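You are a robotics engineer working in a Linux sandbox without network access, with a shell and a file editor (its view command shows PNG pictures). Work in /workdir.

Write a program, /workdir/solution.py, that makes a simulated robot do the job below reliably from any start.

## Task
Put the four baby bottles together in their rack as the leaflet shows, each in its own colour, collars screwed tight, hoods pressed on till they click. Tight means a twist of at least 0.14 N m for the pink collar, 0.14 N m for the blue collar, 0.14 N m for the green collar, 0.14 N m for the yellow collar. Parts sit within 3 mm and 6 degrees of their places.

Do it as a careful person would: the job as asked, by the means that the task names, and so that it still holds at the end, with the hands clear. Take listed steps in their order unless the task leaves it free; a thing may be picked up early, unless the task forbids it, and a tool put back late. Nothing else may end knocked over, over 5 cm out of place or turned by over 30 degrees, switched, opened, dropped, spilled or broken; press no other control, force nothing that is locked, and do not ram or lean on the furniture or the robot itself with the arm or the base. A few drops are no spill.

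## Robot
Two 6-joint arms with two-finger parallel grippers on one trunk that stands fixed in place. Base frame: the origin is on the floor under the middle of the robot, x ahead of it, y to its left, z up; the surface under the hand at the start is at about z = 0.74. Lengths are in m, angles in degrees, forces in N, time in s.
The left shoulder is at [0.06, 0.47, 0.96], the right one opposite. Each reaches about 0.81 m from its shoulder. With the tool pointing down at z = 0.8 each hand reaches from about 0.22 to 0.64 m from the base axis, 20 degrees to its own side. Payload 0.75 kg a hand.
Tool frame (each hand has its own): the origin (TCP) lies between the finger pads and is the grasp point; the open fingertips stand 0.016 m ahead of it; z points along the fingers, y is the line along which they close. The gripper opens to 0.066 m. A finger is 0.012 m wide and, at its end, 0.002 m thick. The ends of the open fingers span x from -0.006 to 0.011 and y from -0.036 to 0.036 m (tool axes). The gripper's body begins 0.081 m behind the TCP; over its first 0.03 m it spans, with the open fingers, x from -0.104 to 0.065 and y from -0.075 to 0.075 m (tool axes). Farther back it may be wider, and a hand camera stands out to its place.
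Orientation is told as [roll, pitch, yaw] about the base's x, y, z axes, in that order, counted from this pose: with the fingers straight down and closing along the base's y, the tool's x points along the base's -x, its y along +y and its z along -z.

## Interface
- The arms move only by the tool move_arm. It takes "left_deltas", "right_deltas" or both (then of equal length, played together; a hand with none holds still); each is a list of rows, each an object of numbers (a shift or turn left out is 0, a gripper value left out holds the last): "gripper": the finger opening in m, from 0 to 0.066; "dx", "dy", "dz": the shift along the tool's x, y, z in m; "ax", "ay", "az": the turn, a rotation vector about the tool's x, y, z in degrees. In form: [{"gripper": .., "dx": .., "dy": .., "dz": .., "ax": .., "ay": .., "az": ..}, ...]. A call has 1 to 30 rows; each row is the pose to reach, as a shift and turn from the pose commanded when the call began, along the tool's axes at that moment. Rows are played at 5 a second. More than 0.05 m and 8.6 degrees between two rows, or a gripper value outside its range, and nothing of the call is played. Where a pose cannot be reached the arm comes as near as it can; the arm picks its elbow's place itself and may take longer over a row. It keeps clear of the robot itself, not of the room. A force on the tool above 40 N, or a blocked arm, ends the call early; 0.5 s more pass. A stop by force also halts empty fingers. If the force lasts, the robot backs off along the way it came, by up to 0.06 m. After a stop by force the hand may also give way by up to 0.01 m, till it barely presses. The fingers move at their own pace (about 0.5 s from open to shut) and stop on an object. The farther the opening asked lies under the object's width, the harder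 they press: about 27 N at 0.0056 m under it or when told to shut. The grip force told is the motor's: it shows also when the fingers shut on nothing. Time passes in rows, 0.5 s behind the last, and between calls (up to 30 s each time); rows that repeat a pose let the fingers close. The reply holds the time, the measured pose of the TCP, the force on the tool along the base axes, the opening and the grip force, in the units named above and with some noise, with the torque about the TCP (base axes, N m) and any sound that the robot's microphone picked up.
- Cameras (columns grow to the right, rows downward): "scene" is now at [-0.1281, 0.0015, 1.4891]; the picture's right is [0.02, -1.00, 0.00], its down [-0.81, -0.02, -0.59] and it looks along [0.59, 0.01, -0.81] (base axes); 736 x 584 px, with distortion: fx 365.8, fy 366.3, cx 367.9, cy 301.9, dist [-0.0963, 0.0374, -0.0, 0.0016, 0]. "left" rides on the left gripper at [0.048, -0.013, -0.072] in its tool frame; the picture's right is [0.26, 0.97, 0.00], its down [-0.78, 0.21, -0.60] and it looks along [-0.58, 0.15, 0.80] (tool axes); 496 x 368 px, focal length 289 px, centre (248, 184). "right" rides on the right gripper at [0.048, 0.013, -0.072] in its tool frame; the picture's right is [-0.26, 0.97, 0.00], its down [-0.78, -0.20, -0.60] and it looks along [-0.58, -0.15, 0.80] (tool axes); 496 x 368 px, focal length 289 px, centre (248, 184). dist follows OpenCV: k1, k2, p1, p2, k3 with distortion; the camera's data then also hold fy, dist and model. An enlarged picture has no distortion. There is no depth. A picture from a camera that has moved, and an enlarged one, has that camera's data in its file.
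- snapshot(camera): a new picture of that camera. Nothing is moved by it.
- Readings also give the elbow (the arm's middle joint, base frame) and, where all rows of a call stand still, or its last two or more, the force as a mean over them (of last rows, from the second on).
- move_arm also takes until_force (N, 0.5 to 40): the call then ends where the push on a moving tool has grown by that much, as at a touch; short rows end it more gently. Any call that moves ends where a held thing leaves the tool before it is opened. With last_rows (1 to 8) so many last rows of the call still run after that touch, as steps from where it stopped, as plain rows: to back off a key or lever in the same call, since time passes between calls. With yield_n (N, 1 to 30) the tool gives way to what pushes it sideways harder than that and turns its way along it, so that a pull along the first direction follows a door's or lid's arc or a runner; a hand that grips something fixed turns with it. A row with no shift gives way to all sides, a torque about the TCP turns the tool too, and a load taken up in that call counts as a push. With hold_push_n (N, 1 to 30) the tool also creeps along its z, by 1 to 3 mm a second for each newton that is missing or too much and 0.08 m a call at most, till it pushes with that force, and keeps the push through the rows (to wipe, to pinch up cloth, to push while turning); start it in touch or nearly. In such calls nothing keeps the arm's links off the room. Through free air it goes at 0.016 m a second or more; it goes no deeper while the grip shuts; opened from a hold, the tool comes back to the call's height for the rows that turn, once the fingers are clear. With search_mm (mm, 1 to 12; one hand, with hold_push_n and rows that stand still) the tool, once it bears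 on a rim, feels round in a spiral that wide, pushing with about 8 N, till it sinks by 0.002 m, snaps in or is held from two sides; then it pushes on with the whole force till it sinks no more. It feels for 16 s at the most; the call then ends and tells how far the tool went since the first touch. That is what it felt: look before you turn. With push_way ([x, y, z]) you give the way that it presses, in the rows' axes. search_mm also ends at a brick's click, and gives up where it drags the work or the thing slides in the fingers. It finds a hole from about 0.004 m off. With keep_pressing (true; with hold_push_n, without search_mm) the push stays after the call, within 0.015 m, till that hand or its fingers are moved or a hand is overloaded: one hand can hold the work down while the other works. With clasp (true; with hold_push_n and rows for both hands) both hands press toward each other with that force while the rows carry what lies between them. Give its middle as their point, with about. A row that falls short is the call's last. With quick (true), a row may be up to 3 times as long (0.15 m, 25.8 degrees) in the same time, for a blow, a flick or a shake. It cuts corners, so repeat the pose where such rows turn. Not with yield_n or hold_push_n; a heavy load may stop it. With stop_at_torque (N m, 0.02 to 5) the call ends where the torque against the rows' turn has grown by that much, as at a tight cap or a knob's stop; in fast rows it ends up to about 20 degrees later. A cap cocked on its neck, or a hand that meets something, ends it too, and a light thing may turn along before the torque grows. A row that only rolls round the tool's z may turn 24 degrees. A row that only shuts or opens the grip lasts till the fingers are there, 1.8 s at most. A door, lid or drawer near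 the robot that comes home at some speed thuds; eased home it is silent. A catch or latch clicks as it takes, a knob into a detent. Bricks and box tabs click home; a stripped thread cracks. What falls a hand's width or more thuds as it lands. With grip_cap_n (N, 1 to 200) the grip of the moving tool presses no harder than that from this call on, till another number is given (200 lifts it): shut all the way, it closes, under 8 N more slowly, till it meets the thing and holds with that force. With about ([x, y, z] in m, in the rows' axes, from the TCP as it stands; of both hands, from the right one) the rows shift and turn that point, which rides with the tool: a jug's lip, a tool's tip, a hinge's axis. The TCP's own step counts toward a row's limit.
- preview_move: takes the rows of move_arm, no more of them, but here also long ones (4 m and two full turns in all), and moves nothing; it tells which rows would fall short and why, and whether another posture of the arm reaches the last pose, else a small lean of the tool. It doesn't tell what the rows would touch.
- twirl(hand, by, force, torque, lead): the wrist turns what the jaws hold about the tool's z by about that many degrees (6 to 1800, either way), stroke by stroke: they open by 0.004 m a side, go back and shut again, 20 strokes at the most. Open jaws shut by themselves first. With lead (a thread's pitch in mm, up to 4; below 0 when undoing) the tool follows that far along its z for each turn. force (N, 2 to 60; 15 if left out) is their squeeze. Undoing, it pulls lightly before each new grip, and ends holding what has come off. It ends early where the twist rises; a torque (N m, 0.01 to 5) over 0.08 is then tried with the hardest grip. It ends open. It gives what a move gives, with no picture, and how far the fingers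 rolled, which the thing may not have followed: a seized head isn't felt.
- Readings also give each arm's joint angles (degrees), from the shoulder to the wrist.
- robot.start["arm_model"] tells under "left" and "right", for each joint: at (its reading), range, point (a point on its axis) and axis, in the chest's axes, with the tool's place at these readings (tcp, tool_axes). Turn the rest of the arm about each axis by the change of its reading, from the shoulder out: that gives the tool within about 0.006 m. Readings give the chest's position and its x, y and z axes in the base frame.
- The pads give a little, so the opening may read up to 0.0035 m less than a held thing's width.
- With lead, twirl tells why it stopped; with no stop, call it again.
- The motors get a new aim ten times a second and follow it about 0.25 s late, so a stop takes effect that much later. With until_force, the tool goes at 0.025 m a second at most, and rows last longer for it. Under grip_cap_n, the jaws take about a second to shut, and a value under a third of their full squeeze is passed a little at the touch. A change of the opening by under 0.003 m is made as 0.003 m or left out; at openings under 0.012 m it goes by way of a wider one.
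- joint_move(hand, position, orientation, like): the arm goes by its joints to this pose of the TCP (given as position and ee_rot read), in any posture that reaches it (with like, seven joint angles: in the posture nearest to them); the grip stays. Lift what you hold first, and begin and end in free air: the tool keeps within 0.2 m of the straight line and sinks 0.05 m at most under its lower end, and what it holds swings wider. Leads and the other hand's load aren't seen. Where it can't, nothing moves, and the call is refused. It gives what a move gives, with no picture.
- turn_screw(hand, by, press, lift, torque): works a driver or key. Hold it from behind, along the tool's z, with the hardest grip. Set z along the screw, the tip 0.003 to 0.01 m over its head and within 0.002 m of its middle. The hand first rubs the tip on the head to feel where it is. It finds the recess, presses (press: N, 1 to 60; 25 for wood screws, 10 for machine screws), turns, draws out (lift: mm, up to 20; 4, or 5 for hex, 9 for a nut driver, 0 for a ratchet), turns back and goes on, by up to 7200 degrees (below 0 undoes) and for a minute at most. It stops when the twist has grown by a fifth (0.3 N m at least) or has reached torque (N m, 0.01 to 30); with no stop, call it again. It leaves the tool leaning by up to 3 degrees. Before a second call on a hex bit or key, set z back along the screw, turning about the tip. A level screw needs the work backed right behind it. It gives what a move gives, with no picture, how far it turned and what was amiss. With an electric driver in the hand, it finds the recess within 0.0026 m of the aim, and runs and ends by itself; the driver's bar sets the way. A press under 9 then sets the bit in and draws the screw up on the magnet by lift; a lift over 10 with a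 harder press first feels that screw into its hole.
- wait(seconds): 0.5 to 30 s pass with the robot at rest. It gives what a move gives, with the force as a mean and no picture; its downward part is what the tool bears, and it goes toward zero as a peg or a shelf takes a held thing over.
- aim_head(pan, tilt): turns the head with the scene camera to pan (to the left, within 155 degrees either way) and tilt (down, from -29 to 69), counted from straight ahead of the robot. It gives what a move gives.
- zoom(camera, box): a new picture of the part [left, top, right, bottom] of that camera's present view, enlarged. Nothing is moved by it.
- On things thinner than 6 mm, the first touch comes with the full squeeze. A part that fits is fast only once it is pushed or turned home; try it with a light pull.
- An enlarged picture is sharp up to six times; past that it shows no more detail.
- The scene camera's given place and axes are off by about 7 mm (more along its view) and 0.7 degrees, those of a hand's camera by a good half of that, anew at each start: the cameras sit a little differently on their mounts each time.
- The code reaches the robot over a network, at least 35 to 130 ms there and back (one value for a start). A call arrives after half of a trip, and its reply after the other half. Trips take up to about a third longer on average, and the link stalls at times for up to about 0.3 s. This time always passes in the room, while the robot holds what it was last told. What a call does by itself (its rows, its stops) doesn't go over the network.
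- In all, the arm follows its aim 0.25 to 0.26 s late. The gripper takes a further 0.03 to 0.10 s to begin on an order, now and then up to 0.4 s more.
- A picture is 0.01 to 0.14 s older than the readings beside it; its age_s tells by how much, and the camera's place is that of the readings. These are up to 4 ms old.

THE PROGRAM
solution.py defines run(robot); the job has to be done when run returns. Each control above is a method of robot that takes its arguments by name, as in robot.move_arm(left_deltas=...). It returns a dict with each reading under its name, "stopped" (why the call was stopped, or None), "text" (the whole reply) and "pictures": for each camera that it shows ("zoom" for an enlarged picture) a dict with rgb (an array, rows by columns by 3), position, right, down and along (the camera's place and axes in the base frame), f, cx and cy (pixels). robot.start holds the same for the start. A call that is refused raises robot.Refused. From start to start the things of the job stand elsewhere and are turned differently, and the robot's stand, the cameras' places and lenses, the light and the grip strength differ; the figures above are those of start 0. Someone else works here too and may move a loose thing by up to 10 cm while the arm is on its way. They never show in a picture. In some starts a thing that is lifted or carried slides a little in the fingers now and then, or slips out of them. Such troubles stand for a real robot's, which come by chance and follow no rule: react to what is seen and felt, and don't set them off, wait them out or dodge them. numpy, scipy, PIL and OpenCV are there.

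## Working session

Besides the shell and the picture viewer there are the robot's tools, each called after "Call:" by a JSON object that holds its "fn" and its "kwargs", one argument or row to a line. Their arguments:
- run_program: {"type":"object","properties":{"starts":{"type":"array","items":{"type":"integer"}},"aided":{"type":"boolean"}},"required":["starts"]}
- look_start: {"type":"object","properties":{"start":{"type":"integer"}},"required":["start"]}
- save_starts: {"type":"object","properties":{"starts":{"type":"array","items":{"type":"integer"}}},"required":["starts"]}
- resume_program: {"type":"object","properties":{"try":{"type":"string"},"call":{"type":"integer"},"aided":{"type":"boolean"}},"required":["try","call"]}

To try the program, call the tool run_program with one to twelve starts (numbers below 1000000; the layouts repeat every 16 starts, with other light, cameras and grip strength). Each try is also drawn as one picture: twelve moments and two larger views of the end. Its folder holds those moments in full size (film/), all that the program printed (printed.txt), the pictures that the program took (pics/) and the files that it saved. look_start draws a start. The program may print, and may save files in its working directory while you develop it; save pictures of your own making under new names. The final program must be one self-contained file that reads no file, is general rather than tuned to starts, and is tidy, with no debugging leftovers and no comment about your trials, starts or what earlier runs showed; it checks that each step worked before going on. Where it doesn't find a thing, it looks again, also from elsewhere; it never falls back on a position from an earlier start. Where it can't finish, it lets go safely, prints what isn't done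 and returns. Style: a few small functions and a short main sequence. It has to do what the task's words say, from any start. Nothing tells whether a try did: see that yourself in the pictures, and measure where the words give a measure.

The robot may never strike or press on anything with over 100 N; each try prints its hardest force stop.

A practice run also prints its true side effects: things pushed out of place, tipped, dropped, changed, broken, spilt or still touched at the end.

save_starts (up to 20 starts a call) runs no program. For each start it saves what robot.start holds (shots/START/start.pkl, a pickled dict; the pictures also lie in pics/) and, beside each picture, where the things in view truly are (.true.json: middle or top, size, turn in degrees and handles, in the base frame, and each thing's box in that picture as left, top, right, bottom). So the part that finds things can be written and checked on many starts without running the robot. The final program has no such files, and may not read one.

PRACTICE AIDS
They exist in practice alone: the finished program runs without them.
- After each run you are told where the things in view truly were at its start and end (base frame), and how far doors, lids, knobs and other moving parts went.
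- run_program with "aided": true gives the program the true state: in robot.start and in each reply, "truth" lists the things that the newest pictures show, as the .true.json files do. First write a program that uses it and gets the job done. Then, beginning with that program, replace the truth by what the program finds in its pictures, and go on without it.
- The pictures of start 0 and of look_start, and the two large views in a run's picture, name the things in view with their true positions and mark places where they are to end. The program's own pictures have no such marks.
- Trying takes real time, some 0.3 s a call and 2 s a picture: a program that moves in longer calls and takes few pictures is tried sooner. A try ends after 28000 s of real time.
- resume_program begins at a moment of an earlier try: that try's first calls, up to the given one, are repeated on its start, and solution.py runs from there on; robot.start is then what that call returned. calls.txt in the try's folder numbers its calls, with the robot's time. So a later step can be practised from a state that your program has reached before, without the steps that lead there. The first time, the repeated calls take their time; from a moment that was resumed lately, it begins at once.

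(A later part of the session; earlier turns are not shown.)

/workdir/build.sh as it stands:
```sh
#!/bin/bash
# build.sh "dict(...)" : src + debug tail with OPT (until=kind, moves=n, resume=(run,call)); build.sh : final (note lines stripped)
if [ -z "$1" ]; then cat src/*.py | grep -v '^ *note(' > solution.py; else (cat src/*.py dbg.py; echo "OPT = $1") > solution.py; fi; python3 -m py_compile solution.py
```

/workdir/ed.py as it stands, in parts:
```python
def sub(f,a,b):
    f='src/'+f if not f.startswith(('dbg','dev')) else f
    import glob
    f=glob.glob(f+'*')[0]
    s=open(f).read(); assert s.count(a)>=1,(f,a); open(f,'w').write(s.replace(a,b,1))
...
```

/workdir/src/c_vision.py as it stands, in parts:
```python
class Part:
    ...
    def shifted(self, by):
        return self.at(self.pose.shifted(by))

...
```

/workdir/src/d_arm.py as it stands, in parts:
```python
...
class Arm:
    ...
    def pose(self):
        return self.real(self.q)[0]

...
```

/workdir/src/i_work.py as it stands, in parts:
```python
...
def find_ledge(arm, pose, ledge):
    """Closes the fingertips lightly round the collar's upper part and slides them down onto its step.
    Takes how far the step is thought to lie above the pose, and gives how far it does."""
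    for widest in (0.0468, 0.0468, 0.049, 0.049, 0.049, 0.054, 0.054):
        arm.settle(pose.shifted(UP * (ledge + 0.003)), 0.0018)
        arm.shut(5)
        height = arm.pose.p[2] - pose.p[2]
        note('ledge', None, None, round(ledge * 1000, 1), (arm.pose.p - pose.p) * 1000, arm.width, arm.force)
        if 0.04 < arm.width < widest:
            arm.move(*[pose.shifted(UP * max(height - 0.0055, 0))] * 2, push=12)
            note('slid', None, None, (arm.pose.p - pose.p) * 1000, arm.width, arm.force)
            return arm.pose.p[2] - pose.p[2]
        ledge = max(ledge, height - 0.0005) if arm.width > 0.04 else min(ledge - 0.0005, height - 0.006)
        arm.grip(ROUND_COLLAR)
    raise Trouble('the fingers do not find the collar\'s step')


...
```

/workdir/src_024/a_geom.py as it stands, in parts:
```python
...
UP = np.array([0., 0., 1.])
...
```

```bash
cd /workdir && cat src/f_plan.py dbg.py ed.py
```

```text
# ---------------------------------------------------------------- choosing grasps and ways

PAD = np.array([0.0025, 0, 0.010])
TIP_CORNERS = FINGER[2:4]
SPINS = [Pose([0, 0, 0], turn(UP * angle)) for angle in range(0, 360, 15)]
PLAY = 0.007  # of each open finger beside what it is to grip
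Grip = namedtuple('Grip', 'width height force')
FROM_ABOVE = dict(bottle=Grip(0.0376, 0.084, 12), vent=Grip(0.0144, 0.0475, 9), teat=Grip(0.0296, 0.006, 6),
                  collar=Grip(0.0528, 0.003, 16), hood=Grip(0.05, 0.022, 9))  # height: of the fingertips
FROM_ANY_SIDE = dict(bottle=[(Grip(0.051, 0.04, 12), 70, 120)], teat=[(Grip(0.0366, 0.001, 7), 70, 130)],
                     vent=[(Grip(0.0076, 0.018, 12), 70, 130), (Grip(0.037, 0.044, 9), 30, 130)],
                     collar=[(Grip(0.0528, 0.006, 16), 80, 180)], hood=[(Grip(0.052, 0.01, 9), 70, 180)])  # of the pads
MOST_TILT = 50  # a part that is held more aslant than this has to be passed to the other hand
Plan = namedtuple('Plan', 'cost arm part grip grasp')


def tool_on(height, tilt, tips=True):
    """The tool's pose in a part's axes: leaning off the axis by tilt, the fingertips or the pads at a height."""
    R = turn([0, -tilt, 0]) @ DOWNWARD
    return Pose(UP * (height - tips * ((TIP_CORNERS - PAD) @ R[2]).min()) - R @ PAD, R)


def all_round(frame, tool):
    return [frame @ spin @ tool for spin in SPINS]


def opening_for(width):
    return min(width + 2 * PLAY, OPEN)


def gripper_points(arm, width, play=0.):
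    """Points on the fingers (the tips first), the body and the camera, in the tool's axes. The fingers take up the
    room from this width outward by their play."""
    fingers = [(PAD[0] + i * (0.007 + 0.24 * s), side * (width / 2 + j * (play + 0.002 + 0.33 * s)), 0.016 - s)
               for s in (0, 0.008, 0.016, 0.025, 0.035, 0.05, 0.065, 0.08) for i in (-1, 0, 1) for j in (0, 1) for side in (-1, 1)]
    body = list(itertools.product(np.linspace(-0.104, 0.065, 9), np.linspace(-0.075, 0.075, 8), [-0.081]))
    wrist = list(itertools.product((-0.06, 0, 0.06), (-0.06, 0, 0.06), (-0.13, -0.2)))
    camera = arm.mount.out(np.array(list(itertools.product((-0.02, 0, 0.02), (-0.02, 0, 0.02), (0, -0.03)))))
    return np.vstack([fingers, body, wrist, camera])


def columns_of(things):
    return np.vstack([[[9, 9, 0, TABLE]]] + [thing.columns() for thing in things])


def clearance(points, columns):
    aside = np.linalg.norm(points[:, None, :2] - columns[:, :2], axis=2) - columns[:, 2]
    return np.maximum(aside, points[:, 2:] - columns[:, 3]).min()


def pose_costs(arm, poses, width, things, wall=np.inf, lift=0.05):
    """How poor each pose is: stretched, twisted, or near to things, the table or whatever stands behind a wall."""
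    R, p = np.array([pose.R for pose in poses]), np.array([pose.p for pose in poses])
    way = p + R @ WRIST - arm.shoulder
    stretch = np.maximum(np.linalg.norm(way, axis=1), np.linalg.norm(way + UP * lift, axis=1))
    twist = np.degrees(np.arccos(np.clip((R[:, :2, 1] * unit(way[:, 1::-1] * [-1, 1])).sum(1), -1, 1)))
    costs = np.where(stretch < REACH, np.maximum(stretch - 0.57, 0) * 200 + twist * 0.03, np.inf)
    columns = columns_of(t for t in things if norm((t.middle - p.mean(0))[:2]) < 0.26)
    local = gripper_points(arm, width, PLAY)
    for i in np.flatnonzero(costs < np.inf):
        points = poses[i].out(local)
        room = min(clearance(points, columns), points[48:, 2].min() - FLOOR - 0.008,
                   (wall + 0.2 * (points[:, 2] - TABLE) - points[:, 0]).min(), 4 * (points[:, 2].min() - FLOOR) + 0.008)
        costs[i] += max(0.014 - room, 0) * 800 + 40 * (room < 0.001)
    return costs


def cheapest(arm, poses, costs):
    """The cheapest of the poses that the arm can take, with its cost."""
    for i in np.argsort(costs)[:30]:
        if costs[i] < np.inf and arm.posture(poses[i]) is not None:
            return costs[i], poses[i]
    return np.inf, None


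def carried_points(arm):
    points = gripper_points(arm, arm.width)
    if arm.held:
        r, z = arm.held.shape.skin.T
        points = np.vstack([points] + [arm.held.pose.out(spin.out(np.c_[r, 0 * r, z])) for spin in SPINS[::3]])
    return points


def travel(arm, goal, things, opening=None):
    """Goes up, across above all things, and down to the goal."""
    top, points = columns_of(things)[:, 3].max(), carried_points(arm)
    stops = [arm.within_reach(pose.shifted(UP * max(top + 0.025 - pose.out(points)[:, 2].min(), 0))) for pose in (arm.pose, goal)]
    short = norm(goal.p - arm.pose.p) < 0.045 and norm(turn_of(goal.R @ arm.pose.R.T)) < 20
    arm.parked = False
    arm.glide(*([] if short else stops), arm.within_reach(goal), grip=opening)


def viewpoint(arm, pose, part):
    """The pose, drawn back till the part lies well inside the hand camera's picture."""
    for _ in range(25):
        _, down, along = (pose @ arm.eye()).into(part.bulk)
        if down - part.shape.radius > -0.42 * along or pose.p[0] < 0.27:
            break
        pose = pose.shifted(unit(pose.R[:, 0] * [1, 1, 0]) * 0.01)
    return arm.within_reach(pose)


def park(arm, things):
    if not arm.parked:
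        travel(arm, arm.facing(np.array([0.3, np.sign(arm.shoulder[1]) * 0.55, 1.04])), things)
    arm.parked = True


# ---- debug tail
import pickle, os, time, traceback
np.set_printoptions(precision=2, suppress=True, linewidth=200)
SHOTS, DBG = [], dict(calls=0, truth=[], states={})
LOG = open('log.txt', 'w', buffering=1)
def print(*a): LOG.write(' '.join(map(str, a)) + '\n')
def plain(p): return p and (p.kind, p.colour, p.pose.p, p.pose.R, p.squash)
def unplain(t): return t and Part(t[0], t[1], Pose(t[2], t[3]), *t[4:])
def fmt(x):
    if isinstance(x, np.ndarray): return '[' + ' '.join(f'{v:.3f}' if abs(x).max() < 1.3 else f'{v:.1f}' for v in x.ravel()) + ']'
    return f'{x:.4g}' if isinstance(x, float) else str(x)
def note(tag, view, part, *info):
    rig = DBG['rig']; parts = part if isinstance(part, list) else [part] if part else []
    extra = ''
    if view is not None and len(parts) == 1:
        T = [t for t in DBG['truth'] if parts[0].kind.replace('ring', 'rack') in t['name'] and norm(np.array(t['centre']) - parts[0].middle) < .03]
        T.sort(key=lambda t: norm(np.array(t['centre']) - parts[0].middle))
        if T: extra = f" | T d={fmt((parts[0].middle - T[0]['centre']) * 1000 + 1e-9)} tilt {T[0]['tilt']}"
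    for v in view if isinstance(view, list) else [view] if view is not None else []:
        SHOTS.append(dict(tag=tag, jpg=cv2.imencode('.jpg', v.rgb.clip(0, 255).astype(np.uint8), [cv2.IMWRITE_JPEG_QUALITY, 94, cv2.IMWRITE_JPEG_SAMPLING_FACTOR, cv2.IMWRITE_JPEG_SAMPLING_FACTOR_444])[1], f=v.f, cx=v.centre[0] + .5, cy=v.centre[1] + .5, p=v.pose.p, R=v.pose.R,
                          side=v.arm and v.arm.side, q=getattr(v, 'q', None), tool=v.arm and (v.arm.pose.p, v.arm.pose.R), width=v.arm and v.arm.width, parts=[plain(p) for p in parts], truth=DBG['truth']))
    print(f"{rig.last['time_s']:.0f}s c{DBG['calls']}", f'#{len(SHOTS) - 1}' if view is not None else '', tag, parts[0] if len(parts) == 1 else '', *map(fmt, info), extra)
class Proxy:
    def __init__(self, robot): self.real, self.start, self.Refused = robot, robot.start, robot.Refused
    def __getattr__(self, name):
        def call(**kw):
            DBG['calls'] += 1
            r = getattr(self.real, name)(**kw)
            if r.get('pictures') and 'truth' in r: DBG['truth'] = r['truth']
            heard = [l for l in r['text'].split('\n') if l.startswith('heard')]
            if heard or r.get('stopped'): print('   !', name, heard, r.get('stopped'))
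            for l in r['text'].split('\n'):
                key = ''.join(c for c in l[:30] if c.isalpha())[:14]
                if key not in DBG.setdefault('keys', set()):
                    DBG['keys'].add(key)
                    if DBG['calls'] > 16: print('   ?', l[:200])
            return r
        return call
def save_state(bench, tag):
    rig = bench.rig
    DBG['states'][DBG['calls']] = dict(tag=tag, errors=rig.errors, head=rig.head if not DBG['states'] else None,
        arms=[dict(errors=a.errors, aim=a.aim.copy(), strain=a.strain, held=plain(a.held), held_width=a.held_width, parked=a.parked, push=a.push, mishaps=a.mishaps) for a in rig.arms],
        loose=[plain(p) for p in bench.loose], holders=[plain(p) for p in bench.holders], askew=[plain(p) for p in bench.askew],
        stacks={c: [plain(p) for p in s] for c, s in bench.stacks.items()}, edge=bench.edge, done=set(bench.done), vacant=list(bench.vacant), failed=[(f.p, f.R) for f in bench.failed], missed=[plain(p) for p in bench.missed], decoys=[plain(p) for p in bench.decoys], surveyed=bench.surveyed, clicked=rig.clicked)
    print(f"== {tag} t={rig.last['time_s']:.0f} call {DBG['calls']} cpu {time.process_time():.0f}")
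def load_state(bench, D, call):
    S, rig = D['states'][call], bench.rig
    rig.errors, rig.head = S['errors'], D['head']
    for a, s in zip(rig.arms, S['arms']): a.__dict__.update(s); a.held = unplain(s['held'])
    bench.loose, bench.holders, bench.askew = ([unplain(p) for p in S[k]] for k in ('loose', 'holders', 'askew'))
    bench.stacks = {c: [unplain(p) for p in s] for c, s in S['stacks'].items()}; bench.edge, bench.done = S['edge'], S['done']
    bench.vacant, bench.failed, bench.surveyed, rig.clicked = S['vacant'], [Pose(*f) for f in S['failed']], S['surveyed'], S['clicked']; DBG['calls'] = call
    bench.missed, bench.decoys = ([unplain(p) for p in S[k]] for k in ('missed', 'decoys'))
_run, _next_move, _draw_rack, _look_round, _Bench, _Rig = run, next_move, draw_rack, look_round, Bench, Rig
class Halt(Exception): pass
def next_move(bench):
    kind = (ORDER + ('end',))[min(map(len, bench.stacks.values()))]
    save_state(bench, kind)
    if OPT.get('until') == kind or OPT.get('moves', 1e9) <= 0: raise Halt()
    more = _next_move(bench)
    if more and 'moves' in OPT: OPT['moves'] -= 1
    return more
def draw_rack(bench):
    if 'resume' in OPT and DBG['D']['states'][OPT['resume'][1]]['tag'] != 'rack': return
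    save_state(bench, 'rack'); return _draw_rack(bench)
def look_round(bench):
    if 'resume' not in OPT: return _look_round(bench)
    load_state(bench, DBG['D'], OPT['resume'][1]); bench.rig.call('wait', seconds=.5)
def Rig(robot):
    rig = _Rig.__new__(_Rig); DBG['rig'] = rig; rig.__init__(robot); return rig
def run(robot):
    proxy = Proxy(robot)
    if 'resume' in OPT:
        DBG['D'] = pickle.load(open(f"/workdir/runs/{OPT['resume'][0]}/data.pkl", 'rb')); proxy.start = DBG['D']['start']
    try: _run(proxy)
    except Halt: pass
    except Exception: print(traceback.format_exc()); __import__('sys').stdout.write('CRASH\n')
    finally: pickle.dump(dict(shots=SHOTS, states=DBG['states'], start=proxy.start, head=DBG['rig'].head), open('data.pkl', 'wb'))
def sub(f,a,b):
    f='src/'+f if not f.startswith(('dbg','dev')) else f
    import glob
    f=glob.glob(f+'*')[0]
    s=open(f).read(); assert s.count(a)>=1,(f,a); open(f,'w').write(s.replace(a,b,1))
def redef(f,name,text):
    """replace a top-level def (or method if name starts with spaces)"""
    import glob,re
    f=glob.glob('src/'+f+'*')[0]; s=open(f).read()
    ind=name[:len(name)-len(name.lstrip())]; a=s.index('\n'+ind+'def '+name.strip()+'(')+1
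    m=re.search(r'\n\n+(?=(?:'+ind+r')?[^\s])' if ind else r'\n\n\n(?=[^\s])',s[a:]); b=a+m.start() if m else len(s.rstrip('\n'))
    open(f,'w').write(s[:a]+text.strip('\n')+s[b:])
```

```bash
cd /workdir && for s in 22; do echo == $s; grep -n "ledge\|slid\|stroke\|  !" runs/024_start$s/log.txt | grep -v snap | cut -c1-170 | head -120; done
```

```text
== 22
238:534s c438  strokes yellow collar right 0 240 
239:542s c442  ledge  0.5 [-0.4 1.5 3.4] 0.0454 [-2.5 -3.7 -0.4] 
240:543s c443  slid  [0.5 -0.1 2.1] 0.0456 [1.1 2.5 22.9] 
247:560s c454 #129 stroke yellow collar 240 4.9 0 
248:574s c461  ledge  2.1 [-0.4 -0.4 5.0] 0.0452 [-0.100 -0.700 1.200] 
249:575s c462  slid  [-0.2 -0.6 2.2] 0.0455 [0.6 0.9 24.5] 
256:592s c473 #130 stroke yellow collar 480 2.4 0 
257:605s c479  ledge  2.2 [-1.2 1.5 5.8] 0.0454 [1.6 1.8 -0.5] 
258:606s c480  slid  [-0.9 0.3 2.1] 0.0456 [2.3 3.1 22.6] 
265:626s c491 #131 stroke yellow collar 720 1.6 0.17 
283:673s c525  strokes green collar left 0 240 
284:684s c532  ledge  0.5 [0.1 1.4 3.0] 0.0454 [1.1 -2.3 -0.6] 
285:685s c533  slid  [0.3 1.8 0.6] 0.0455 [0.4 1.2 18.6] 
292:702s c544 #140 stroke green collar 240 4 0 
293:714s c549  ledge  0.6 [-0.2 0.6 3.6] 0.0452 [-0.9 2.7 -0.3] 
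294:715s c550  slid  [-0.209 0.333 0.541] 0.0455 [3.1 -3.2 20.1] 
301:733s c561 #141 stroke green collar 480 1 0 
302:745s c566  ledge  0.5 [0.3 0.3 3.5] 0.0454 [0.400 -0.400 0.900] 
303:746s c567  slid  [0.695 0.039 0.592] 0.0455 [2.5 -4.8 23.0] 
307:758s c575 #142 stroke green collar 600 0 0.19 
325:797s c607  strokes blue collar right 0 240 
326:806s c611  ledge  0.5 [-0.7 -1.4 3.6] 0.0449 [0.3 1.7 0.1] 
327:807s c612  slid  [-1.4 -0.4 1.0] 0.0451 [1.7 4.5 22.0] 
334:824s c623 #151 stroke blue collar 240 4.1 0 
335:839s c629  ledge  1 [1.0 1.4 7.0] 0.0361 [-0.3 -1.6 0.7] 
336:845s c633  ledge  1 [-0.6 1.4 8.1] 0.0277 [-0.400 -0.500 -0.400] 
337:849s c637  ledge  1 [2.4 2.2 6.9] 0.0417 [-1.5 -3.5 1.7] 
338:   ! move_arm [] stopped in row 2 (right hand): the held thing left the tool; the commanded pose is now the measured one
340:850s c638  slid  [3.0 1.5 7.0] 0.0364 [-3.4 -5.0 -0.7] 
341:854s c643 #152 stroke blue collar 280 9.9 0 
342:860s c648  ledge  3.5 [1.1 1.0 10.6] 0.0267 [-1.8 -1.1 -0.5] 
343:870s c653  ledge  3.5 [0.1 1.5 7.0] 0.0358 [1.3 2.0 -1.4] 
344:879s c659  ledge  2 [0.7 1.8 7.0] 0.0358 [-1.8 -1.3 -1.0] 
345:885s c664  ledge  2 [0.8 2.3 5.1] 0.044 [1.3 2.3 -0.1] 
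346:887s c665  slid  [-0.055 -0.964 1.133] 0.044 [1.9 3.4 19.9] 
353:904s c676 #153 stroke blue collar 520 1.4 0 
354:916s c681  ledge  1.2 [-1.3 0.1 3.2] 0.044 [-1.6 -2.3 0.0] 
355:918s c682  slid  [-0.188 -0.402 1.156] 0.044 [1.8 2.3 18.0] 
362:936s c693 #154 stroke blue collar 760 0.5 0.15 
380:983s c728  strokes pink collar left 0 240 
381:993s c733  ledge  0.5 [1.4 -1.4 6.4] 0.0272 [2.9 -3.5 0.2] 
382:998s c737  ledge  0.5 [1.2 -1.0 5.7] 0.0421 [0.5 -1.1 4.0] 
383:999s c738  slid  [0.126 -0.493 0.047] 0.0441 [6.4 -5.2 19.8] 
390:1016s c749 #163 stroke pink collar 240 3.2 0 
391:1029s c754  ledge  0 [-0.6 0.5 2.4] 0.044 [-2.6 2.7 0.5] 
392:1031s c755  slid  [0.428 0.442 0.203] 0.044 [-2.2 3.1 18.8] 
399:1048s c766 #164 stroke pink collar 480 0.4 0 
400:1060s c771  ledge  0.2 [-0.242 0.880 1.053] 0.044 [-2.6 4.3 -0.1] 
401:1062s c772  slid  [0.527 -0.244 0.125] 0.044 [2.1 -3.6 18.6] 
408:1080s c783 #165 stroke pink collar 720 -0.3 0.16 
```

```bash
cd /workdir && python3 - <<'E'
from ed import *
sub('i_work', """            return arm.pose.p[2] - pose.p[2]
        ledge = max""", """            if arm.push and arm.width > 0.04:
                return arm.pose.p[2] - pose.p[2]
        ledge = max""")
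sub('i_work', "pose.shifted(UP * (ledge + 0.003)), 0.0018", "pose.shifted(UP * (ledge + 0.0025)), 0.0018")
E
./build.sh "dict()" && python3 lint.py | grep -v "unused local"; cat src/e_survey.py; nproc; free -g
```

```text
unused globals {'os', '_Bench'}


# ---------------------------------------------------------------- finding the parts

FLOOR = TABLE + 0.003
RING_FOOT = TABLE + 0.0095
ALL_PARTS = [(kind, c) for kind in ('ring', 'bottle', 'collar', 'hood') for c in COLOURS] + [('vent', 'vent'), ('teat', 'teat')] * 4


def table_edge(view, behind):
    """The x at which the table top ends toward the robot, going from a point on it."""
    xs, ys = np.arange(behind[0], 0.15, -0.002), behind[1] + np.linspace(-0.06, 0.06, 13)
    strip = sample(view.smooth, view.pixel(np.array([[(x, y, TABLE) for y in ys] for x in xs])))
    change = np.median(np.linalg.norm(tint(strip[6:]) - tint(strip[:-6]), axis=2), axis=1)
    return xs[6 + np.argmax(change > 0.4 * change.max())]


def patches(view, colour, known, span):
    """For each patch of the colour within a span of x that no known part covers, a grid of pixels over it."""
    mask = (view.like(colour) > 0.55).astype(np.uint8)
    for part in known:
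        if alike(part.colour, colour):
            points, normals = part.shape.contour(part.pose.into(view.pose.p), 0.006)
            cv2.fillConvexPoly(mask, cv2.convexHull(view.pixel(part.pose.out(points + 0.003 * normals)).astype(np.int32)), 0)
    mask = cv2.morphologyEx(mask, cv2.MORPH_OPEN, np.ones((3, 3)))
    for left, top, width, height, area in cv2.connectedComponentsWithStats(mask)[2][1:]:
        middle = view.on_level(np.array([[left + width / 2, top + height / 2]]), FLOOR + 0.03)[0]
        mm = view.scale(middle) / 1000
        if 200 < area / mm ** 2 < 20000 and span[0] - 0.02 < middle[0] < span[1] + 0.05:
            yield np.mgrid[left:left + width:2.5 * mm, top:top + height:2.5 * mm].reshape(2, -1).T


def stances(kind, usual):
    """How a part of this kind may rest: the lean of its axis and the z of its middle."""
    rests = [(lean, FLOOR + height) for lean, height in SHAPES[kind].rests()]
    if kind == 'ring':
        return [(0, RING_FOOT + SHAPES[kind].height / 2)]
    if kind == 'vent':
        return [(0, rests[0][1] + 0.011)] + rests[:2 if usual else None]
    return rests[:1 if usual else None]


def guesses(view, kind, colour, pixels, usual, known):
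    """The parts of this kind that might make a patch, each with its match and its weight of evidence."""
    for lean, z in stances(kind, usual):
        places, found = view.on_level(pixels, z), []
        for yaw in range(0, 360 if 0 < lean < 179 else 1, 15):
            part = Part(kind, colour, Pose(places.mean(0), turn(UP * yaw) @ turn([0, lean, 0])))
            part = part.shifted(places.mean(0) - part.middle)
            scores = match(view, part, places - part.middle)
            found.append((scores.max(), part.shifted(places[scores.argmax()] - part.middle)))
        score, part = max(found, key=lambda f: f[0])
        if score > 0.3:
            shift, score = seek(view, [part], 0.002, known)
            part = part.shifted(shift)
            outline = view.pixel(part.outline(view.pose.p, known)[0]).astype(np.float32)
            if len(outline):
                yield part, score, (score - (0.6 if lean else 0.5)) * cv2.arcLength(cv2.convexHull(outline), True) / view.scale(part.middle)


def same_thing(a, b, eye):
    """Whether two finds take the same place, or stem from the same patch of colour."""
    apart, both = norm(a.middle - b.middle), a.shape.radius + b.shape.radius
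    aside = norm(np.cross(unit(a.bulk - eye), b.bulk - eye))
    return apart < 0.45 * both or alike(a.colour, b.colour) and (apart < 0.65 * both or aside < 0.42 * both)


def best_guesses(views, wanted, known, span, usual, least):
    """For each patch of colour that no known part covers, the likeliest of the wanted parts that match it."""
    for view, colour in itertools.product(views, sorted({c for _, c in wanted})):
        for pixels in patches(view, colour, known, span):
            options = [(weight, part, view) for kind in sorted({k for k, c in wanted if c == colour})
                       for part, score, weight in guesses(view, kind, colour, pixels, usual, known)
                       if score > least and not any(same_thing(part, other, view.pose.p) for other in known)]
            if options:
                yield max(options, key=lambda option: option[0])


def find_parts(views, wanted, known, span):
    """Finds the wanted parts: first the clear ones as they usually stand or lie, then the rest, and last those
    so far back that they may be drawings on the leaflet."""
    wanted, found, outside = list(wanted), [], []
    for usual, least, back in ((True, 0.8, 0.06), (True, 0.68, 0.06), (False, 0.55, 0.06), (True, 0.7, 0), (False, 0.42, 0.06)):
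        outside, count = outside if back else [], -1
        while count < len(found + outside):
            count, options = len(found + outside), best_guesses(views, wanted, known + found + outside, span, usual, least)
            for _, part, view in sorted(options, key=lambda option: -option[0]):
                if (part.kind, part.colour) not in wanted or any(same_thing(part, other, view.pose.p) for other in found + outside):
                    continue
                if span[0] < part.middle[0] < span[1] - back:
                    wanted.remove((part.kind, part.colour))
                    found.append(part)
                else:
                    outside.append(part)
    return found


def find_holders(view, span):
    """The empty vent holders, each told by its dark bore in a white rim."""
    grey = view.smooth.mean(2)
    mm = view.scale(view.on_level(view.size[None] / 2, FLOOR)[0]) / 1000
    rim = cv2.morphologyEx(grey, cv2.MORPH_CLOSE, cv2.getStructuringElement(cv2.MORPH_ELLIPSE, (int(6 * mm) * 2 + 1,) * 2))
    _, _, boxes, middles = cv2.connectedComponentsWithStats((grey < 0.55 * rim).astype(np.uint8))
    found = []
    for (_, _, width, height, area), middle in zip(boxes[1:], middles[1:]):
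        top = view.on_level(middle[None], FLOOR + SHAPES['holder'].height)[0]
        ring = sample(view.smooth, view.pixel(top + 0.006 * turn(np.outer(range(0, 360, 45), UP))[:, 0])[None])[0]
        white = np.linalg.norm(tint(ring), axis=1).max() < 0.2 and ring.mean(1).min() > 0.7 * rim[int(middle[1]), int(middle[0])]
        if white and 15 < area / mm ** 2 < 80 and max(width, height) < 13 * mm and span[0] < top[0] < span[1]:
            found.append(Part('holder', None, Pose(top - UP * SHAPES['holder'].height)))
    return found
2
               total        used        free      shared  buff/cache   available
Mem:               3           0           3           0           0           3
Swap:              0           0           0
```

Call:
{"fn": "run_program", "kwargs": {
  "starts": [34,39,31,35]
}}

```text
start 34: the program ran to its end; ended at 1251 s after 932 calls; force stops 0; side effects: none; picture: runs/025_start34/film.png
truly, at the start (base frame, m): bottle rack middle [0.441, -0.019, 0.754], turned -97.0 degrees; pink feeding bottle middle [0.56, 0.172, 0.793], turned -120.0 degrees; vent tube middle [0.482, -0.497, 0.768], turned 47.0 degrees; teat middle [0.348, -0.319, 0.765], turned 71.0 degrees; blue feeding bottle middle [0.449, 0.353, 0.793], turned -69.0 degrees; vent tube middle [0.577, -0.235, 0.782], turned -90.0 degrees; teat middle [0.433, -0.235, 0.765], turned -90.0 degrees; green feeding bottle middle [0.56, 0.342, 0.793], turned -70.0 degrees; vent tube middle [0.624, -0.305, 0.768], turned -113.0 degrees; teat middle [0.43, -0.415, 0.765], turned 0.0 degrees; yellow feeding bottle middle [0.56, 0.257, 0.793], turned -45.0 degrees; vent tube middle [0.505, -0.318, 0.782], turned -90.0 degrees; teat middle [0.504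, -0.401, 0.765], turned -90.0 degrees; pink collar middle [0.36, -0.4, 0.753], turned -90.0 degrees; pink hood middle [0.359, 0.332, 0.769], turned 26.0 degrees; blue collar middle [0.505, -0.235, 0.753], turned -90.0 degrees
truly, at the end (base frame, m): bottle rack middle [0.356, -0.001, 0.754], turned -90.0 degrees; pink feeding bottle middle [0.402, 0.043, 0.798], turned 26.0 degrees; blue feeding bottle middle [0.401, -0.045, 0.798], turned -167.0 degrees; green feeding bottle middle [0.311, 0.043, 0.798], turned 171.0 degrees; yellow feeding bottle middle [0.312, -0.047, 0.798], turned -127.0 degrees; pink collar middle [0.402, 0.043, 0.845], turned -4.0 degrees; pink hood middle [0.402, 0.043, 0.874], turned 26.0 degrees; blue collar middle [0.401, -0.045, 0.845], turned 37.0 degrees; blue hood middle [0.401, -0.045, 0.874], turned -120.0 degrees; green collar middle [0.311, 0.043, 0.845], turned 32.0 degrees; green hood middle [0.311, 0.043, 0.874], turned -91.0 degrees; yellow collar middle [0.312, -0.047, 0.845], turned 117.0 degrees; yellow hood middle [0.312, -0.047, 0.874], turned -119.0 degrees; teat tray middle [0.47, -0.318, 0.765], turned -90.0 degrees

start 39: the program ran to its end; ended at 1312 s after 947 calls; force stops 0; side effects: none; picture: runs/025_start39/film.png
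truly, at the start (base frame, m): bottle rack middle [0.457, 0.019, 0.754], turned -92.0 degrees; pink feeding bottle middle [0.56, 0.172, 0.793], turned -120.0 degrees; vent tube middle [0.581, -0.445, 0.772], turned -81.0 degrees; teat middle [0.357, -0.323, 0.765], turned -90.0 degrees; blue feeding bottle middle [0.454, 0.332, 0.793], turned -174.0 degrees; vent tube middle [0.573, -0.24, 0.782], turned -90.0 degrees; teat middle [0.429, -0.24, 0.765], turned -90.0 degrees; green feeding bottle middle [0.56, 0.342, 0.793], turned -70.0 degrees; vent tube middle [0.635, -0.284, 0.768], turned 40.0 degrees; teat middle [0.445, -0.422, 0.765], turned 32.0 degrees; yellow feeding bottle middle [0.643, 0.356, 0.789], turned 23.0 degrees; vent tube middle [0.501, -0.323, 0.782], turned -90.0 degrees; teat middle [0.464, -0.489, 0.761], turned -77.0 degrees; pink collar middle [0.369, -0.415, 0.753], turned 103.0 degrees; pink hood middle [0.37, 0.342, 0.769], turned -90.0 degrees; blue collar middle [0.501, -0.24, 0.753], turned -90.0 degrees
truly, at the end (base frame, m): bottle rack middle [0.356, 0.005, 0.754], turned -89.0 degrees; pink feeding bottle middle [0.4, 0.05, 0.798], turned 127.0 degrees; blue feeding bottle middle [0.402, -0.04, 0.798], turned 84.0 degrees; green feeding bottle middle [0.309, 0.048, 0.798], turned 171.0 degrees; yellow feeding bottle middle [0.311, -0.042, 0.798], turned -60.0 degrees; pink collar middle [0.4, 0.05, 0.845], turned -66.0 degrees; pink hood middle [0.4, 0.05, 0.874], turned -88.0 degrees; blue collar middle [0.402, -0.04, 0.845], turned 34.0 degrees; blue hood middle [0.402, -0.04, 0.874], turned -120.0 degrees; green collar middle [0.309, 0.048, 0.845], turned 32.0 degrees; green hood middle [0.309, 0.048, 0.874], turned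 -89.0 degrees; yellow collar middle [0.311, -0.042, 0.845], turned 117.0 degrees; yellow hood middle [0.311, -0.042, 0.874], turned -121.0 degrees; teat tray middle [0.465, -0.323, 0.765], turned -90.0 degrees

start 31: the program ran to its end; ended at 1311 s after 946 calls; force stops 1, the hardest at 40 N; side effects: none; picture: runs/025_start31/film.png
truly, at the start (base frame, m): bottle rack middle [0.506, 0.032, 0.754], turned -101.0 degrees; pink feeding bottle middle [0.62, 0.226, 0.793], turned -118.0 degrees; vent tube middle [0.538, -0.406, 0.768], turned -79.0 degrees; teat middle [0.421, -0.269, 0.765], turned -91.0 degrees; blue feeding bottle middle [0.509, 0.464, 0.789], turned -22.0 degrees; vent tube middle [0.638, -0.188, 0.782], turned -91.0 degrees; teat middle [0.494, -0.186, 0.765], turned -91.0 degrees; green feeding bottle middle [0.613, 0.396, 0.793], turned -68.0 degrees; vent tube middle [0.637, -0.271, 0.782], turned -91.0 degrees; teat middle [0.492, -0.352, 0.765], turned -91.0 degrees; yellow feeding bottle middle [0.536, 0.317, 0.793], turned 117.0 degrees; vent tube middle [0.565, -0.27, 0.782], turned -91.0 degrees; teat middle [0.622, -0.433, 0.761], turned 7.0 degrees; pink collar middle [0.42, -0.352, 0.753], turned -91.0 degrees; pink hood middle [0.423, 0.388, 0.769], turned -88.0 degrees; blue collar middle [0.566, -0.187, 0.753], turned -91.0 degrees
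truly, at the end (base frame, m): bottle rack middle [0.408, 0.003, 0.754], turned -89.0 degrees; pink feeding bottle middle [0.453, 0.048, 0.798], turned 137.0 degrees; blue feeding bottle middle [0.454, -0.041, 0.798], turned -152.0 degrees; green feeding bottle middle [0.362, 0.047, 0.798], turned 165.0 degrees; yellow feeding bottle middle [0.364, -0.042, 0.798], turned 51.0 degrees; pink collar middle [0.453, 0.048, 0.845], turned 60.0 degrees; pink hood middle [0.453, 0.048, 0.874], turned -118.0 degrees; blue collar middle [0.454, -0.041, 0.845], turned 10.0 degrees; blue hood middle [0.454, -0.041, 0.874], turned -102.0 degrees; green collar middle [0.362, 0.047, 0.845], turned 22.0 degrees; green hood middle [0.362, 0.047, 0.874], turned -88.0 degrees; yellow collar middle [0.364, -0.042, 0.845], turned 96.0 degrees; yellow hood middle [0.364, -0.042, 0.874], turned -117.0 degrees; bottle tray middle [0.522, 0.307, 0.745], turned -88.0 degrees

start 35: the program ran to its end; ended at 1304 s after 933 calls; force stops 0; side effects: none; picture: runs/025_start35/film.png
truly, at the start (base frame, m): bottle rack middle [0.479, 0.006, 0.754], turned -84.0 degrees; pink feeding bottle middle [0.564, 0.169, 0.793], turned -120.0 degrees; vent tube middle [0.506, -0.402, 0.772], turned -162.0 degrees; teat middle [0.357, -0.323, 0.765], turned -90.0 degrees; blue feeding bottle middle [0.479, 0.355, 0.793], turned -123.0 degrees; vent tube middle [0.573, -0.24, 0.782], turned -90.0 degrees; teat middle [0.429, -0.24, 0.765], turned -90.0 degrees; green feeding bottle middle [0.565, 0.339, 0.793], turned -70.0 degrees; vent tube middle [0.626, -0.302, 0.768], turned -76.0 degrees; teat middle [0.363, -0.481, 0.761], turned -107.0 degrees; yellow feeding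 bottle middle [0.564, 0.254, 0.793], turned -45.0 degrees; vent tube middle [0.501, -0.323, 0.782], turned -90.0 degrees; teat middle [0.485, -0.485, 0.761], turned 135.0 degrees; pink collar middle [0.413, -0.395, 0.753], turned -11.0 degrees; pink hood middle [0.375, 0.34, 0.769], turned -90.0 degrees; blue collar middle [0.501, -0.24, 0.753], turned -90.0 degrees
truly, at the end (base frame, m): bottle rack middle [0.355, -0.008, 0.754], turned -92.0 degrees; pink feeding bottle middle [0.401, 0.035, 0.798], turned 151.0 degrees; blue feeding bottle middle [0.399, -0.054, 0.798], turned 13.0 degrees; green feeding bottle middle [0.311, 0.038, 0.798], turned 171.0 degrees; yellow feeding bottle middle [0.309, -0.052, 0.798], turned 83.0 degrees; pink collar middle [0.401, 0.035, 0.845], turned 176.0 degrees; pink hood middle [0.401, 0.035, 0.874], turned -121.0 degrees; blue collar middle [0.399, -0.054, 0.845], turned -84.0 degrees; blue hood middle [0.399, -0.054, 0.874], turned -135.0 degrees; green collar middle [0.311, 0.038, 0.845], turned 32.0 degrees; green hood middle [0.311, 0.038, 0.874], turned -91.0 degrees; yellow collar middle [0.309, -0.052, 0.845], turned -75.0 degrees; yellow hood middle [0.309, -0.052, 0.874], turned 72.0 degrees; teat tray middle [0.464, -0.322, 0.765], turned -90.0 degrees; bottle tray middle [0.469, 0.255, 0.745], turned -90.0 degrees
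```

```bash
cd /workdir; cp solution.py solution_025.py; rm -rf src_025; cp -r src src_025; grep -n "Trouble\|done\|Traceback\|  !" runs/025_*/log.txt | grep -v snap | cut -c1-220; grep -c MOVED runs/025_*/log.txt
```

```text
runs/025_start31/log.txt:172:Trouble: the teat is no longer there.
runs/025_start31/log.txt:309:   ! move_arm [] stopped in row 1 (left hand): the held thing left the tool; the commanded pose is now the measured one
runs/025_start31/log.txt:386:   ! move_arm [] stopped in row 6 (right hand): the force on the tool passed its limit at 40 N (the readings are from after the stop); the commanded pose is now the measured one
runs/025_start31/log.txt:538:pink: done
runs/025_start31/log.txt:539:blue: done
runs/025_start31/log.txt:540:green: done
runs/025_start31/log.txt:541:yellow: done
runs/025_start34/log.txt:520:pink: done
runs/025_start34/log.txt:521:blue: done
runs/025_start34/log.txt:522:green: done
runs/025_start34/log.txt:523:yellow: done
runs/025_start35/log.txt:417:   ! move_arm [] stopped in row 1 (left hand): the held thing left the tool; the commanded pose is now the measured one
runs/025_start35/log.txt:464:Trouble: the yellow hood is no longer there.
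runs/025_start35/log.txt:533:pink: done
runs/025_start35/log.txt:534:blue: done
runs/025_start35/log.txt:535:green: done
runs/025_start35/log.txt:536:yellow: done
runs/025_start39/log.txt:154:Trouble: the vent is not where it was.
runs/025_start39/log.txt:525:pink: done
runs/025_start39/log.txt:526:blue: done
runs/025_start39/log.txt:527:green: done
runs/025_start39/log.txt:528:yellow: done
runs/025_start31/log.txt:4
runs/025_start34/log.txt:0
runs/025_start35/log.txt:4
runs/025_start39/log.txt:0
```

View /workdir/runs/025_start31/film.png

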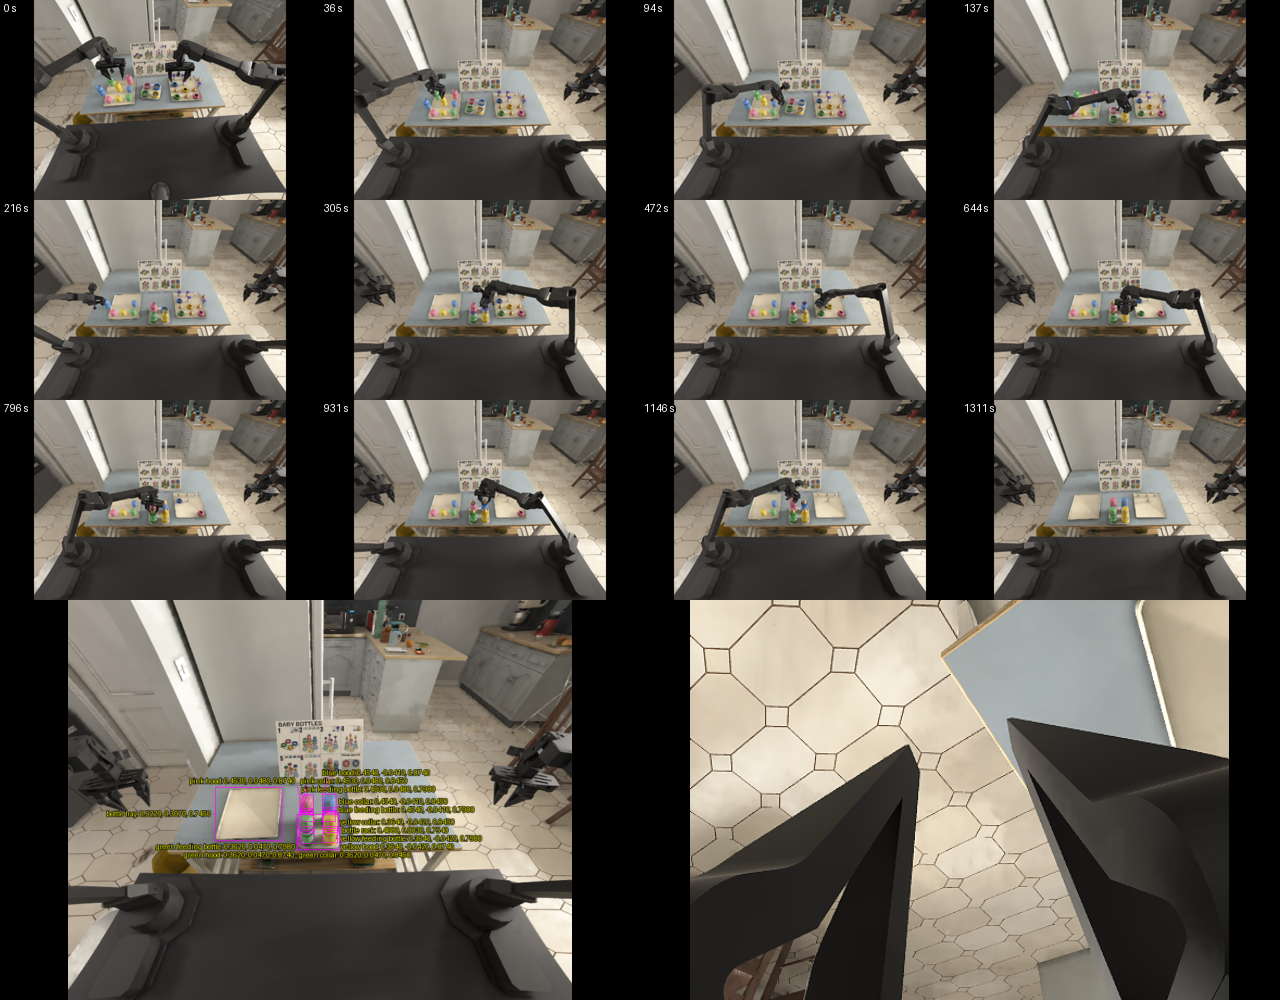

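```bash
cd /workdir && for s in 31 35 34 39; do echo == $s; grep -n "down .* collar\|MOVED\|stroke \|seat .* collar" runs/025_start$s/log.txt | cut -c1-170; done
```

```text
== 31
251:559s c435 #130 down yellow collar 0.007 [-0.2 0.0 6.3] 6.3 [0.071 0.052] [-1.9 -2.3 0.2] 
253:562s c437 #131 down yellow collar 0.003 [0.1 0.7 5.7] 5.7 [0.012 -0.072] [-0.7 -1.3 4.8] 
254:565s c440  track  [-0.057 0.005 0.994 0.035 0.693] 0.71 0.85 MOVED 
255:565s c440 #132 down yellow collar 0 [0.484 0.792 0.175] 1.2 [0.201 0.389] [1.3 2.8 11.3] 
256:571s c445 #133 seat yellow collar 0.95 1.05 [-0.734 -0.285 0.820] 0.8 
270:603s c464 #135 stroke yellow collar 240 3.9 0 
279:635s c481 #136 stroke yellow collar 480 1.4 0 
284:658s c494 #137 stroke yellow collar 560 0.5 0.19 
298:684s c514 #143 down green collar 0.007 [-0.2 0.4 7.0] 7 [0.083 0.093] [-0.1 0.8 2.2] 
300:687s c516 #144 down green collar 0.003 [-0.4 0.2 3.7] 3.7 [0.115 0.033] [0.5 1.8 2.6] 
301:690s c519  track  [-0.090 0.013 0.351 -0.229 1.227] 0.7 0.91 MOVED 
302:690s c519 #145 down green collar 0 [0.6 1.3 0.4] 0.8 [0.537 0.628] [3.9 6.1 13.7] 
303:696s c524 #146 seat green collar 0.93 1.03 [0.042 0.840 0.060] 0.8 
320:741s c550 #148 stroke green collar 240 3 0 
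329:774s c567 #149 stroke green collar 480 0.5 0 
335:801s c581 #150 stroke green collar 600 -0.3 0.17 
349:834s c605 #156 down blue collar 0.007 [-0.3 -0.1 7.3] 7.3 [0.024 -0.037] [1.8 1.5 1.4] 
351:836s c607 #157 down blue collar 0.003 [0.0 0.0 3.4] 3.4 [0.017 -0.048] [0.7 1.4 2.6] 
353:839s c610 #158 down blue collar 0 [0.608 0.477 0.221] 0.2 [-0.092 -0.083] [0.6 2.5 7.8] 
354:844s c615 #159 seat blue collar 0.97 1.07 [0.508 0.082 -0.417] 0.3 
365:868s c631 #161 stroke blue collar 120 4.8 0 
371:892s c648 #162 stroke blue collar 240 3.4 0 
377:913s c661 #163 stroke blue collar 360 2.4 0 
383:934s c674 #164 stroke blue collar 480 0.9 0 
390:950s c685 #165 stroke blue collar 520 3.1 0 
396:968s c698 #166 stroke blue collar 640 0.1 0.16 
404:990s c714  track  [-0.1 -0.1 -1.3 -0.2 2.4] 0.51 0.76 MOVED 
410:997s c719 #172 down pink collar 0.007 [-0.1 -0.5 7.7] 7.7 [-0.040 0.050] [0.8 1.2 2.9] 
412:999s c721 #173 down pink collar 0.003 [-0.5 -0.1 5.3] 5.3 [0.065 -0.056] [-3.0 -5.0 3.6] 
413:1002s c724  track  [0.027 -0.021 0.155 -0.046 0.841] 0.68 0.91 MOVED 
414:1002s c724 #174 down pink collar 0 [0.994 0.933 0.748] 0.9 [0.118 0.519] [1.1 1.0 9.0] 
415:1007s c729 #175 seat pink collar 0.92 1.02 [2.2 0.2 0.3] 0.2 
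427:1044s c751 #177 stroke pink collar 160 3.6 0 
434:1068s c765 #178 stroke pink collar 320 1.8 0 
441:1092s c779 #179 stroke pink collar 480 0 0 
447:1114s c792 #180 stroke pink collar 600 -0.6 0.21 
== 35
127:295s c225  track  [-0.9 -0.0 -6.7 1.7 -0.1] 0.47 0.05 MOVED 
142:327s c252  track  [-0.5 0.0 -2.1 0.1 0.4] 0.57 0.65 MOVED 
244:538s c424 #125 down blue collar 0.007 [0.0 0.3 5.5] 5.5 [0.053 0.107] [1.0 1.3 2.5] 
246:540s c426 #126 down blue collar 0.003 [0.4 0.5 2.9] 2.9 [0.019 0.035] [1.5 1.5 1.5] 
248:543s c429 #127 down blue collar 0 [0.8 0.8 1.7] 1.7 [-0.219 -0.097] [2.6 3.1 12.6] 
249:550s c434 #128 seat blue collar 0.94 1.04 [0.415 0.129 0.727] 0.6 
264:590s c457 #130 stroke blue collar 240 4.5 0 
273:622s c474 #131 stroke blue collar 480 1.6 0 
282:654s c491 #132 stroke blue collar 720 0.9 0.17 
296:685s c513 #138 down green collar 0.007 [-1.0 -1.2 3.3] 3.3 [0.285 0.488] [0.4 -0.1 1.5] 
298:687s c515 #139 down green collar 0.003 [0.2 -0.4 3.0] 3.1 [0.213 0.198] [1.7 4.4 -1.9] 
300:690s c518 #140 down green collar 0 [0.6 0.2 1.6] 1.6 [-0.147 -0.012] [1.1 2.4 12.0] 
301:696s c523 #141 seat green collar 0.91 1.01 [-0.4 -1.4 0.3] 0.3 
315:734s c543 #143 stroke green collar 240 3.2 0 
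324:766s c560 #144 stroke green collar 480 1 0 
330:791s c574 #145 stroke green collar 600 -0.4 0.22 
344:823s c598 #151 down yellow collar 0.007 [-0.3 0.1 6.5] 6.5 [0.153 0.111] [0.6 0.9 2.5] 
346:825s c600 #152 down yellow collar 0.003 [-0.1 -0.3 2.9] 2.9 [-0.036 -0.016] [0.6 1.5 1.9] 
348:829s c603 #153 down yellow collar 0 [0.141 0.671 0.983] 1 [-0.206 -0.248] [0.8 0.1 10.7] 
349:835s c608 #154 seat yellow collar 0.94 1.04 [-0.9 0.2 1.3] 0.8 
364:869s c631 #156 stroke yellow collar 240 4.1 0 
373:901s c648 #157 stroke yellow collar 480 1.3 0 
382:935s c665 #158 stroke yellow collar 720 0.4 0.18 
396:964s c688 #164 down pink collar 0.007 [-0.4 0.5 7.0] 7 [-0.042 -0.204] [-0.8 -2.2 2.9] 
397:966s c690  track  [-0.0 -0.0 0.3 -0.5 4.8] 0.67 0.83 MOVED 
398:966s c690 #165 down pink collar 0.003 [0.0 0.7 4.2] 4.7 [1.8 4.1] [1.8 2.2 5.0] 
399:969s c693  track  [-1.6 -0.3 5.6 0.3 -5.5] 0.55 0.41 MOVED 
400:969s c693 #166 down pink collar 0 [-0.6 -1.4 -3.8] 2.2 [-0.416 -0.020] [1.1 3.0 8.0] 
401:975s c698 #167 seat pink collar 0.96 1.06 [-1.3 -1.8 -0.2] 0.6 
415:1015s c718 #169 stroke pink collar 240 3.7 0 
428:1060s c743 #170 stroke pink collar 480 1.1 0 
434:1086s c757 #171 stroke pink collar 600 -0.4 0.17 
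== 34
246:546s c447 #126 down yellow collar 0.007 [-1.2 -1.4 5.3] 5.3 [0.304 0.169] [0.3 0.5 1.9] 
248:548s c449 #127 down yellow collar 0.003 [0.4 -0.8 3.2] 3.2 [0.006 0.244] [-2.7 -5.6 1.0] 
250:551s c452 #128 down yellow collar 0 [-0.229 -0.336 0.721] 0.7 [0.043 -0.167] [1.6 2.5 15.6] 
251:556s c457 #129 seat yellow collar 0.97 1.07 [-0.5 -2.4 1.0] 0.9 
265:586s c476 #131 stroke yellow collar 240 4.6 0 
274:617s c494 #132 stroke yellow collar 480 1.9 0 
279:640s c507 #133 stroke yellow collar 560 0.8 0.18 
293:666s c528 #139 down blue collar 0.007 [0.3 0.2 7.2] 7.2 [-0.098 -0.098] [0.5 2.3 1.6] 
295:669s c530 #140 down blue collar 0.003 [-0.0 -0.1 3.3] 3.3 [-0.081 -0.071] [0.8 1.1 1.5] 
297:672s c533 #141 down blue collar 0 [-0.264 -0.253 0.013] 0 [0.164 0.057] [-3.6 -4.2 6.5] 
298:677s c538 #142 seat blue collar 0.96 1.06 [0.031 1.124 0.003] 0.4 
312:709s c557 #144 stroke blue collar 240 4 0 
321:740s c574 #145 stroke blue collar 480 1.2 0 
327:766s c590 #146 stroke blue collar 600 -0.1 0.2 
341:794s c613 #152 down green collar 0.007 [-0.2 -0.5 4.7] 4.7 [0.061 0.150] [0.0 0.6 2.8] 
343:796s c615 #153 down green collar 0.003 [0.3 -0.2 2.0] 2 [0.032 0.172] [0.1 0.5 1.8] 
345:799s c618 #154 down green collar 0 [0.365 0.711 -0.060] -0.1 [-0.050 -0.188] [-1.0 -0.5 11.1] 
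346:804s c623 #155 seat green collar 0.92 1.02 [0.050 0.146 -0.152] 0.7 
360:843s c644 #157 stroke green collar 240 3.2 0 
369:873s c661 #158 stroke green collar 480 0.2 0 
375:900s c677 #159 stroke green collar 600 -0.7 0.22 
389:932s c701 #165 down pink collar 0.007 [0.9 0.5 8.6] 8.6 [-0.202 -0.096] [-5.7 -7.8 -0.9] 
391:935s c703 #166 down pink collar 0.003 [-0.8 0.5 2.5] 2.5 [0.226 -0.384] [0.2 1.8 2.3] 
393:938s c706 #167 down pink collar 0 [-0.454 0.807 1.129] 1.1 [0.141 -0.096] [1.5 4.2 10.9] 
394:943s c711 #168 seat pink collar 0.93 1.03 [-0.708 0.048 -0.197] 0.1 
408:980s c731 #170 stroke pink collar 240 3.1 0 
418:1016s c752 #171 stroke pink collar 480 0.6 0 
427:1048s c769 #172 stroke pink collar 720 -0.6 0.16 
== 39
251:580s c454 #130 down yellow collar 0.007 [-1.0 -0.1 6.9] 6.9 [0.161 0.042] [0.5 1.7 1.9] 
253:583s c456 #131 down yellow collar 0.003 [1.0 0.1 3.0] 3 [-0.025 -0.154] [1.3 1.7 2.3] 
255:586s c459 #132 down yellow collar 0 [1.7 0.4 0.6] 0.6 [-0.205 -0.397] [2.2 4.1 11.9] 
256:592s c464 #133 seat yellow collar 0.98 1.08 [0.975 0.755 0.615] 0.8 
270:623s c483 #135 stroke yellow collar 240 3.2 0 
279:654s c500 #136 stroke yellow collar 480 0.6 0 
284:678s c514 #137 stroke yellow collar 560 -0.5 0.18 
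298:707s c537 #143 down blue collar 0.007 [-0.2 0.3 7.3] 7.3 [-0.230 -0.121] [0.9 1.8 1.6] 
300:709s c539 #144 down blue collar 0.003 [-0.1 -0.3 2.4] 2.4 [0.013 0.294] [-3.3 -5.1 1.0] 
302:712s c542 #145 down blue collar 0 [0.665 0.521 0.162] 0.2 [-0.242 -0.121] [2.7 2.1 7.2] 
303:718s c547 #146 seat blue collar 0.93 1.03 [0.290 0.155 -0.376] 0 
317:750s c566 #148 stroke blue collar 240 3.2 0 
326:780s c583 #149 stroke blue collar 480 0.7 0 
332:808s c599 #150 stroke blue collar 600 -0.3 0.17 
346:835s c620 #156 down green collar 0.007 [-0.6 -0.4 7.6] 7.6 [-0.061 -0.044] [1.0 3.1 2.5] 
348:837s c622 #157 down green collar 0.003 [0.2 0.6 4.7] 4.7 [-0.144 -0.252] [-0.5 -1.0 2.8] 
350:841s c625 #158 down green collar 0 [0.734 0.193 0.041] 0 [-0.070 0.001] [3.3 4.8 11.1] 
351:846s c630 #159 seat green collar 0.96 1.06 [0.804 -0.390 -0.516] 0.9 
365:886s c652 #161 stroke green collar 240 4 0 
374:917s c669 #162 stroke green collar 480 1.2 0 
380:945s c685 #163 stroke green collar 600 0.4 0.19 
398:994s c713 #171 down pink collar 0.007 [0.5 -0.5 6.5] 6.5 [-0.226 -0.027] [1.3 3.0 4.1] 
400:996s c715 #172 down pink collar 0.003 [0.5 -1.3 2.6] 2.6 [0.076 0.144] [-1.6 -2.1 1.6] 
402:999s c718 #173 down pink collar 0 [1.159 -0.132 1.055] 1.1 [-0.194 -0.156] [-2.0 -3.5 10.0] 
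403:1005s c723 #174 seat pink collar 0.97 1.07 [-0.369 -0.857 -0.416] 0.6 
417:1043s c744 #176 stroke pink collar 240 3.5 0 
426:1076s c765 #177 stroke pink collar 480 0.8 0 
432:1103s c779 #178 stroke pink collar 600 -0.3 0.2 
```

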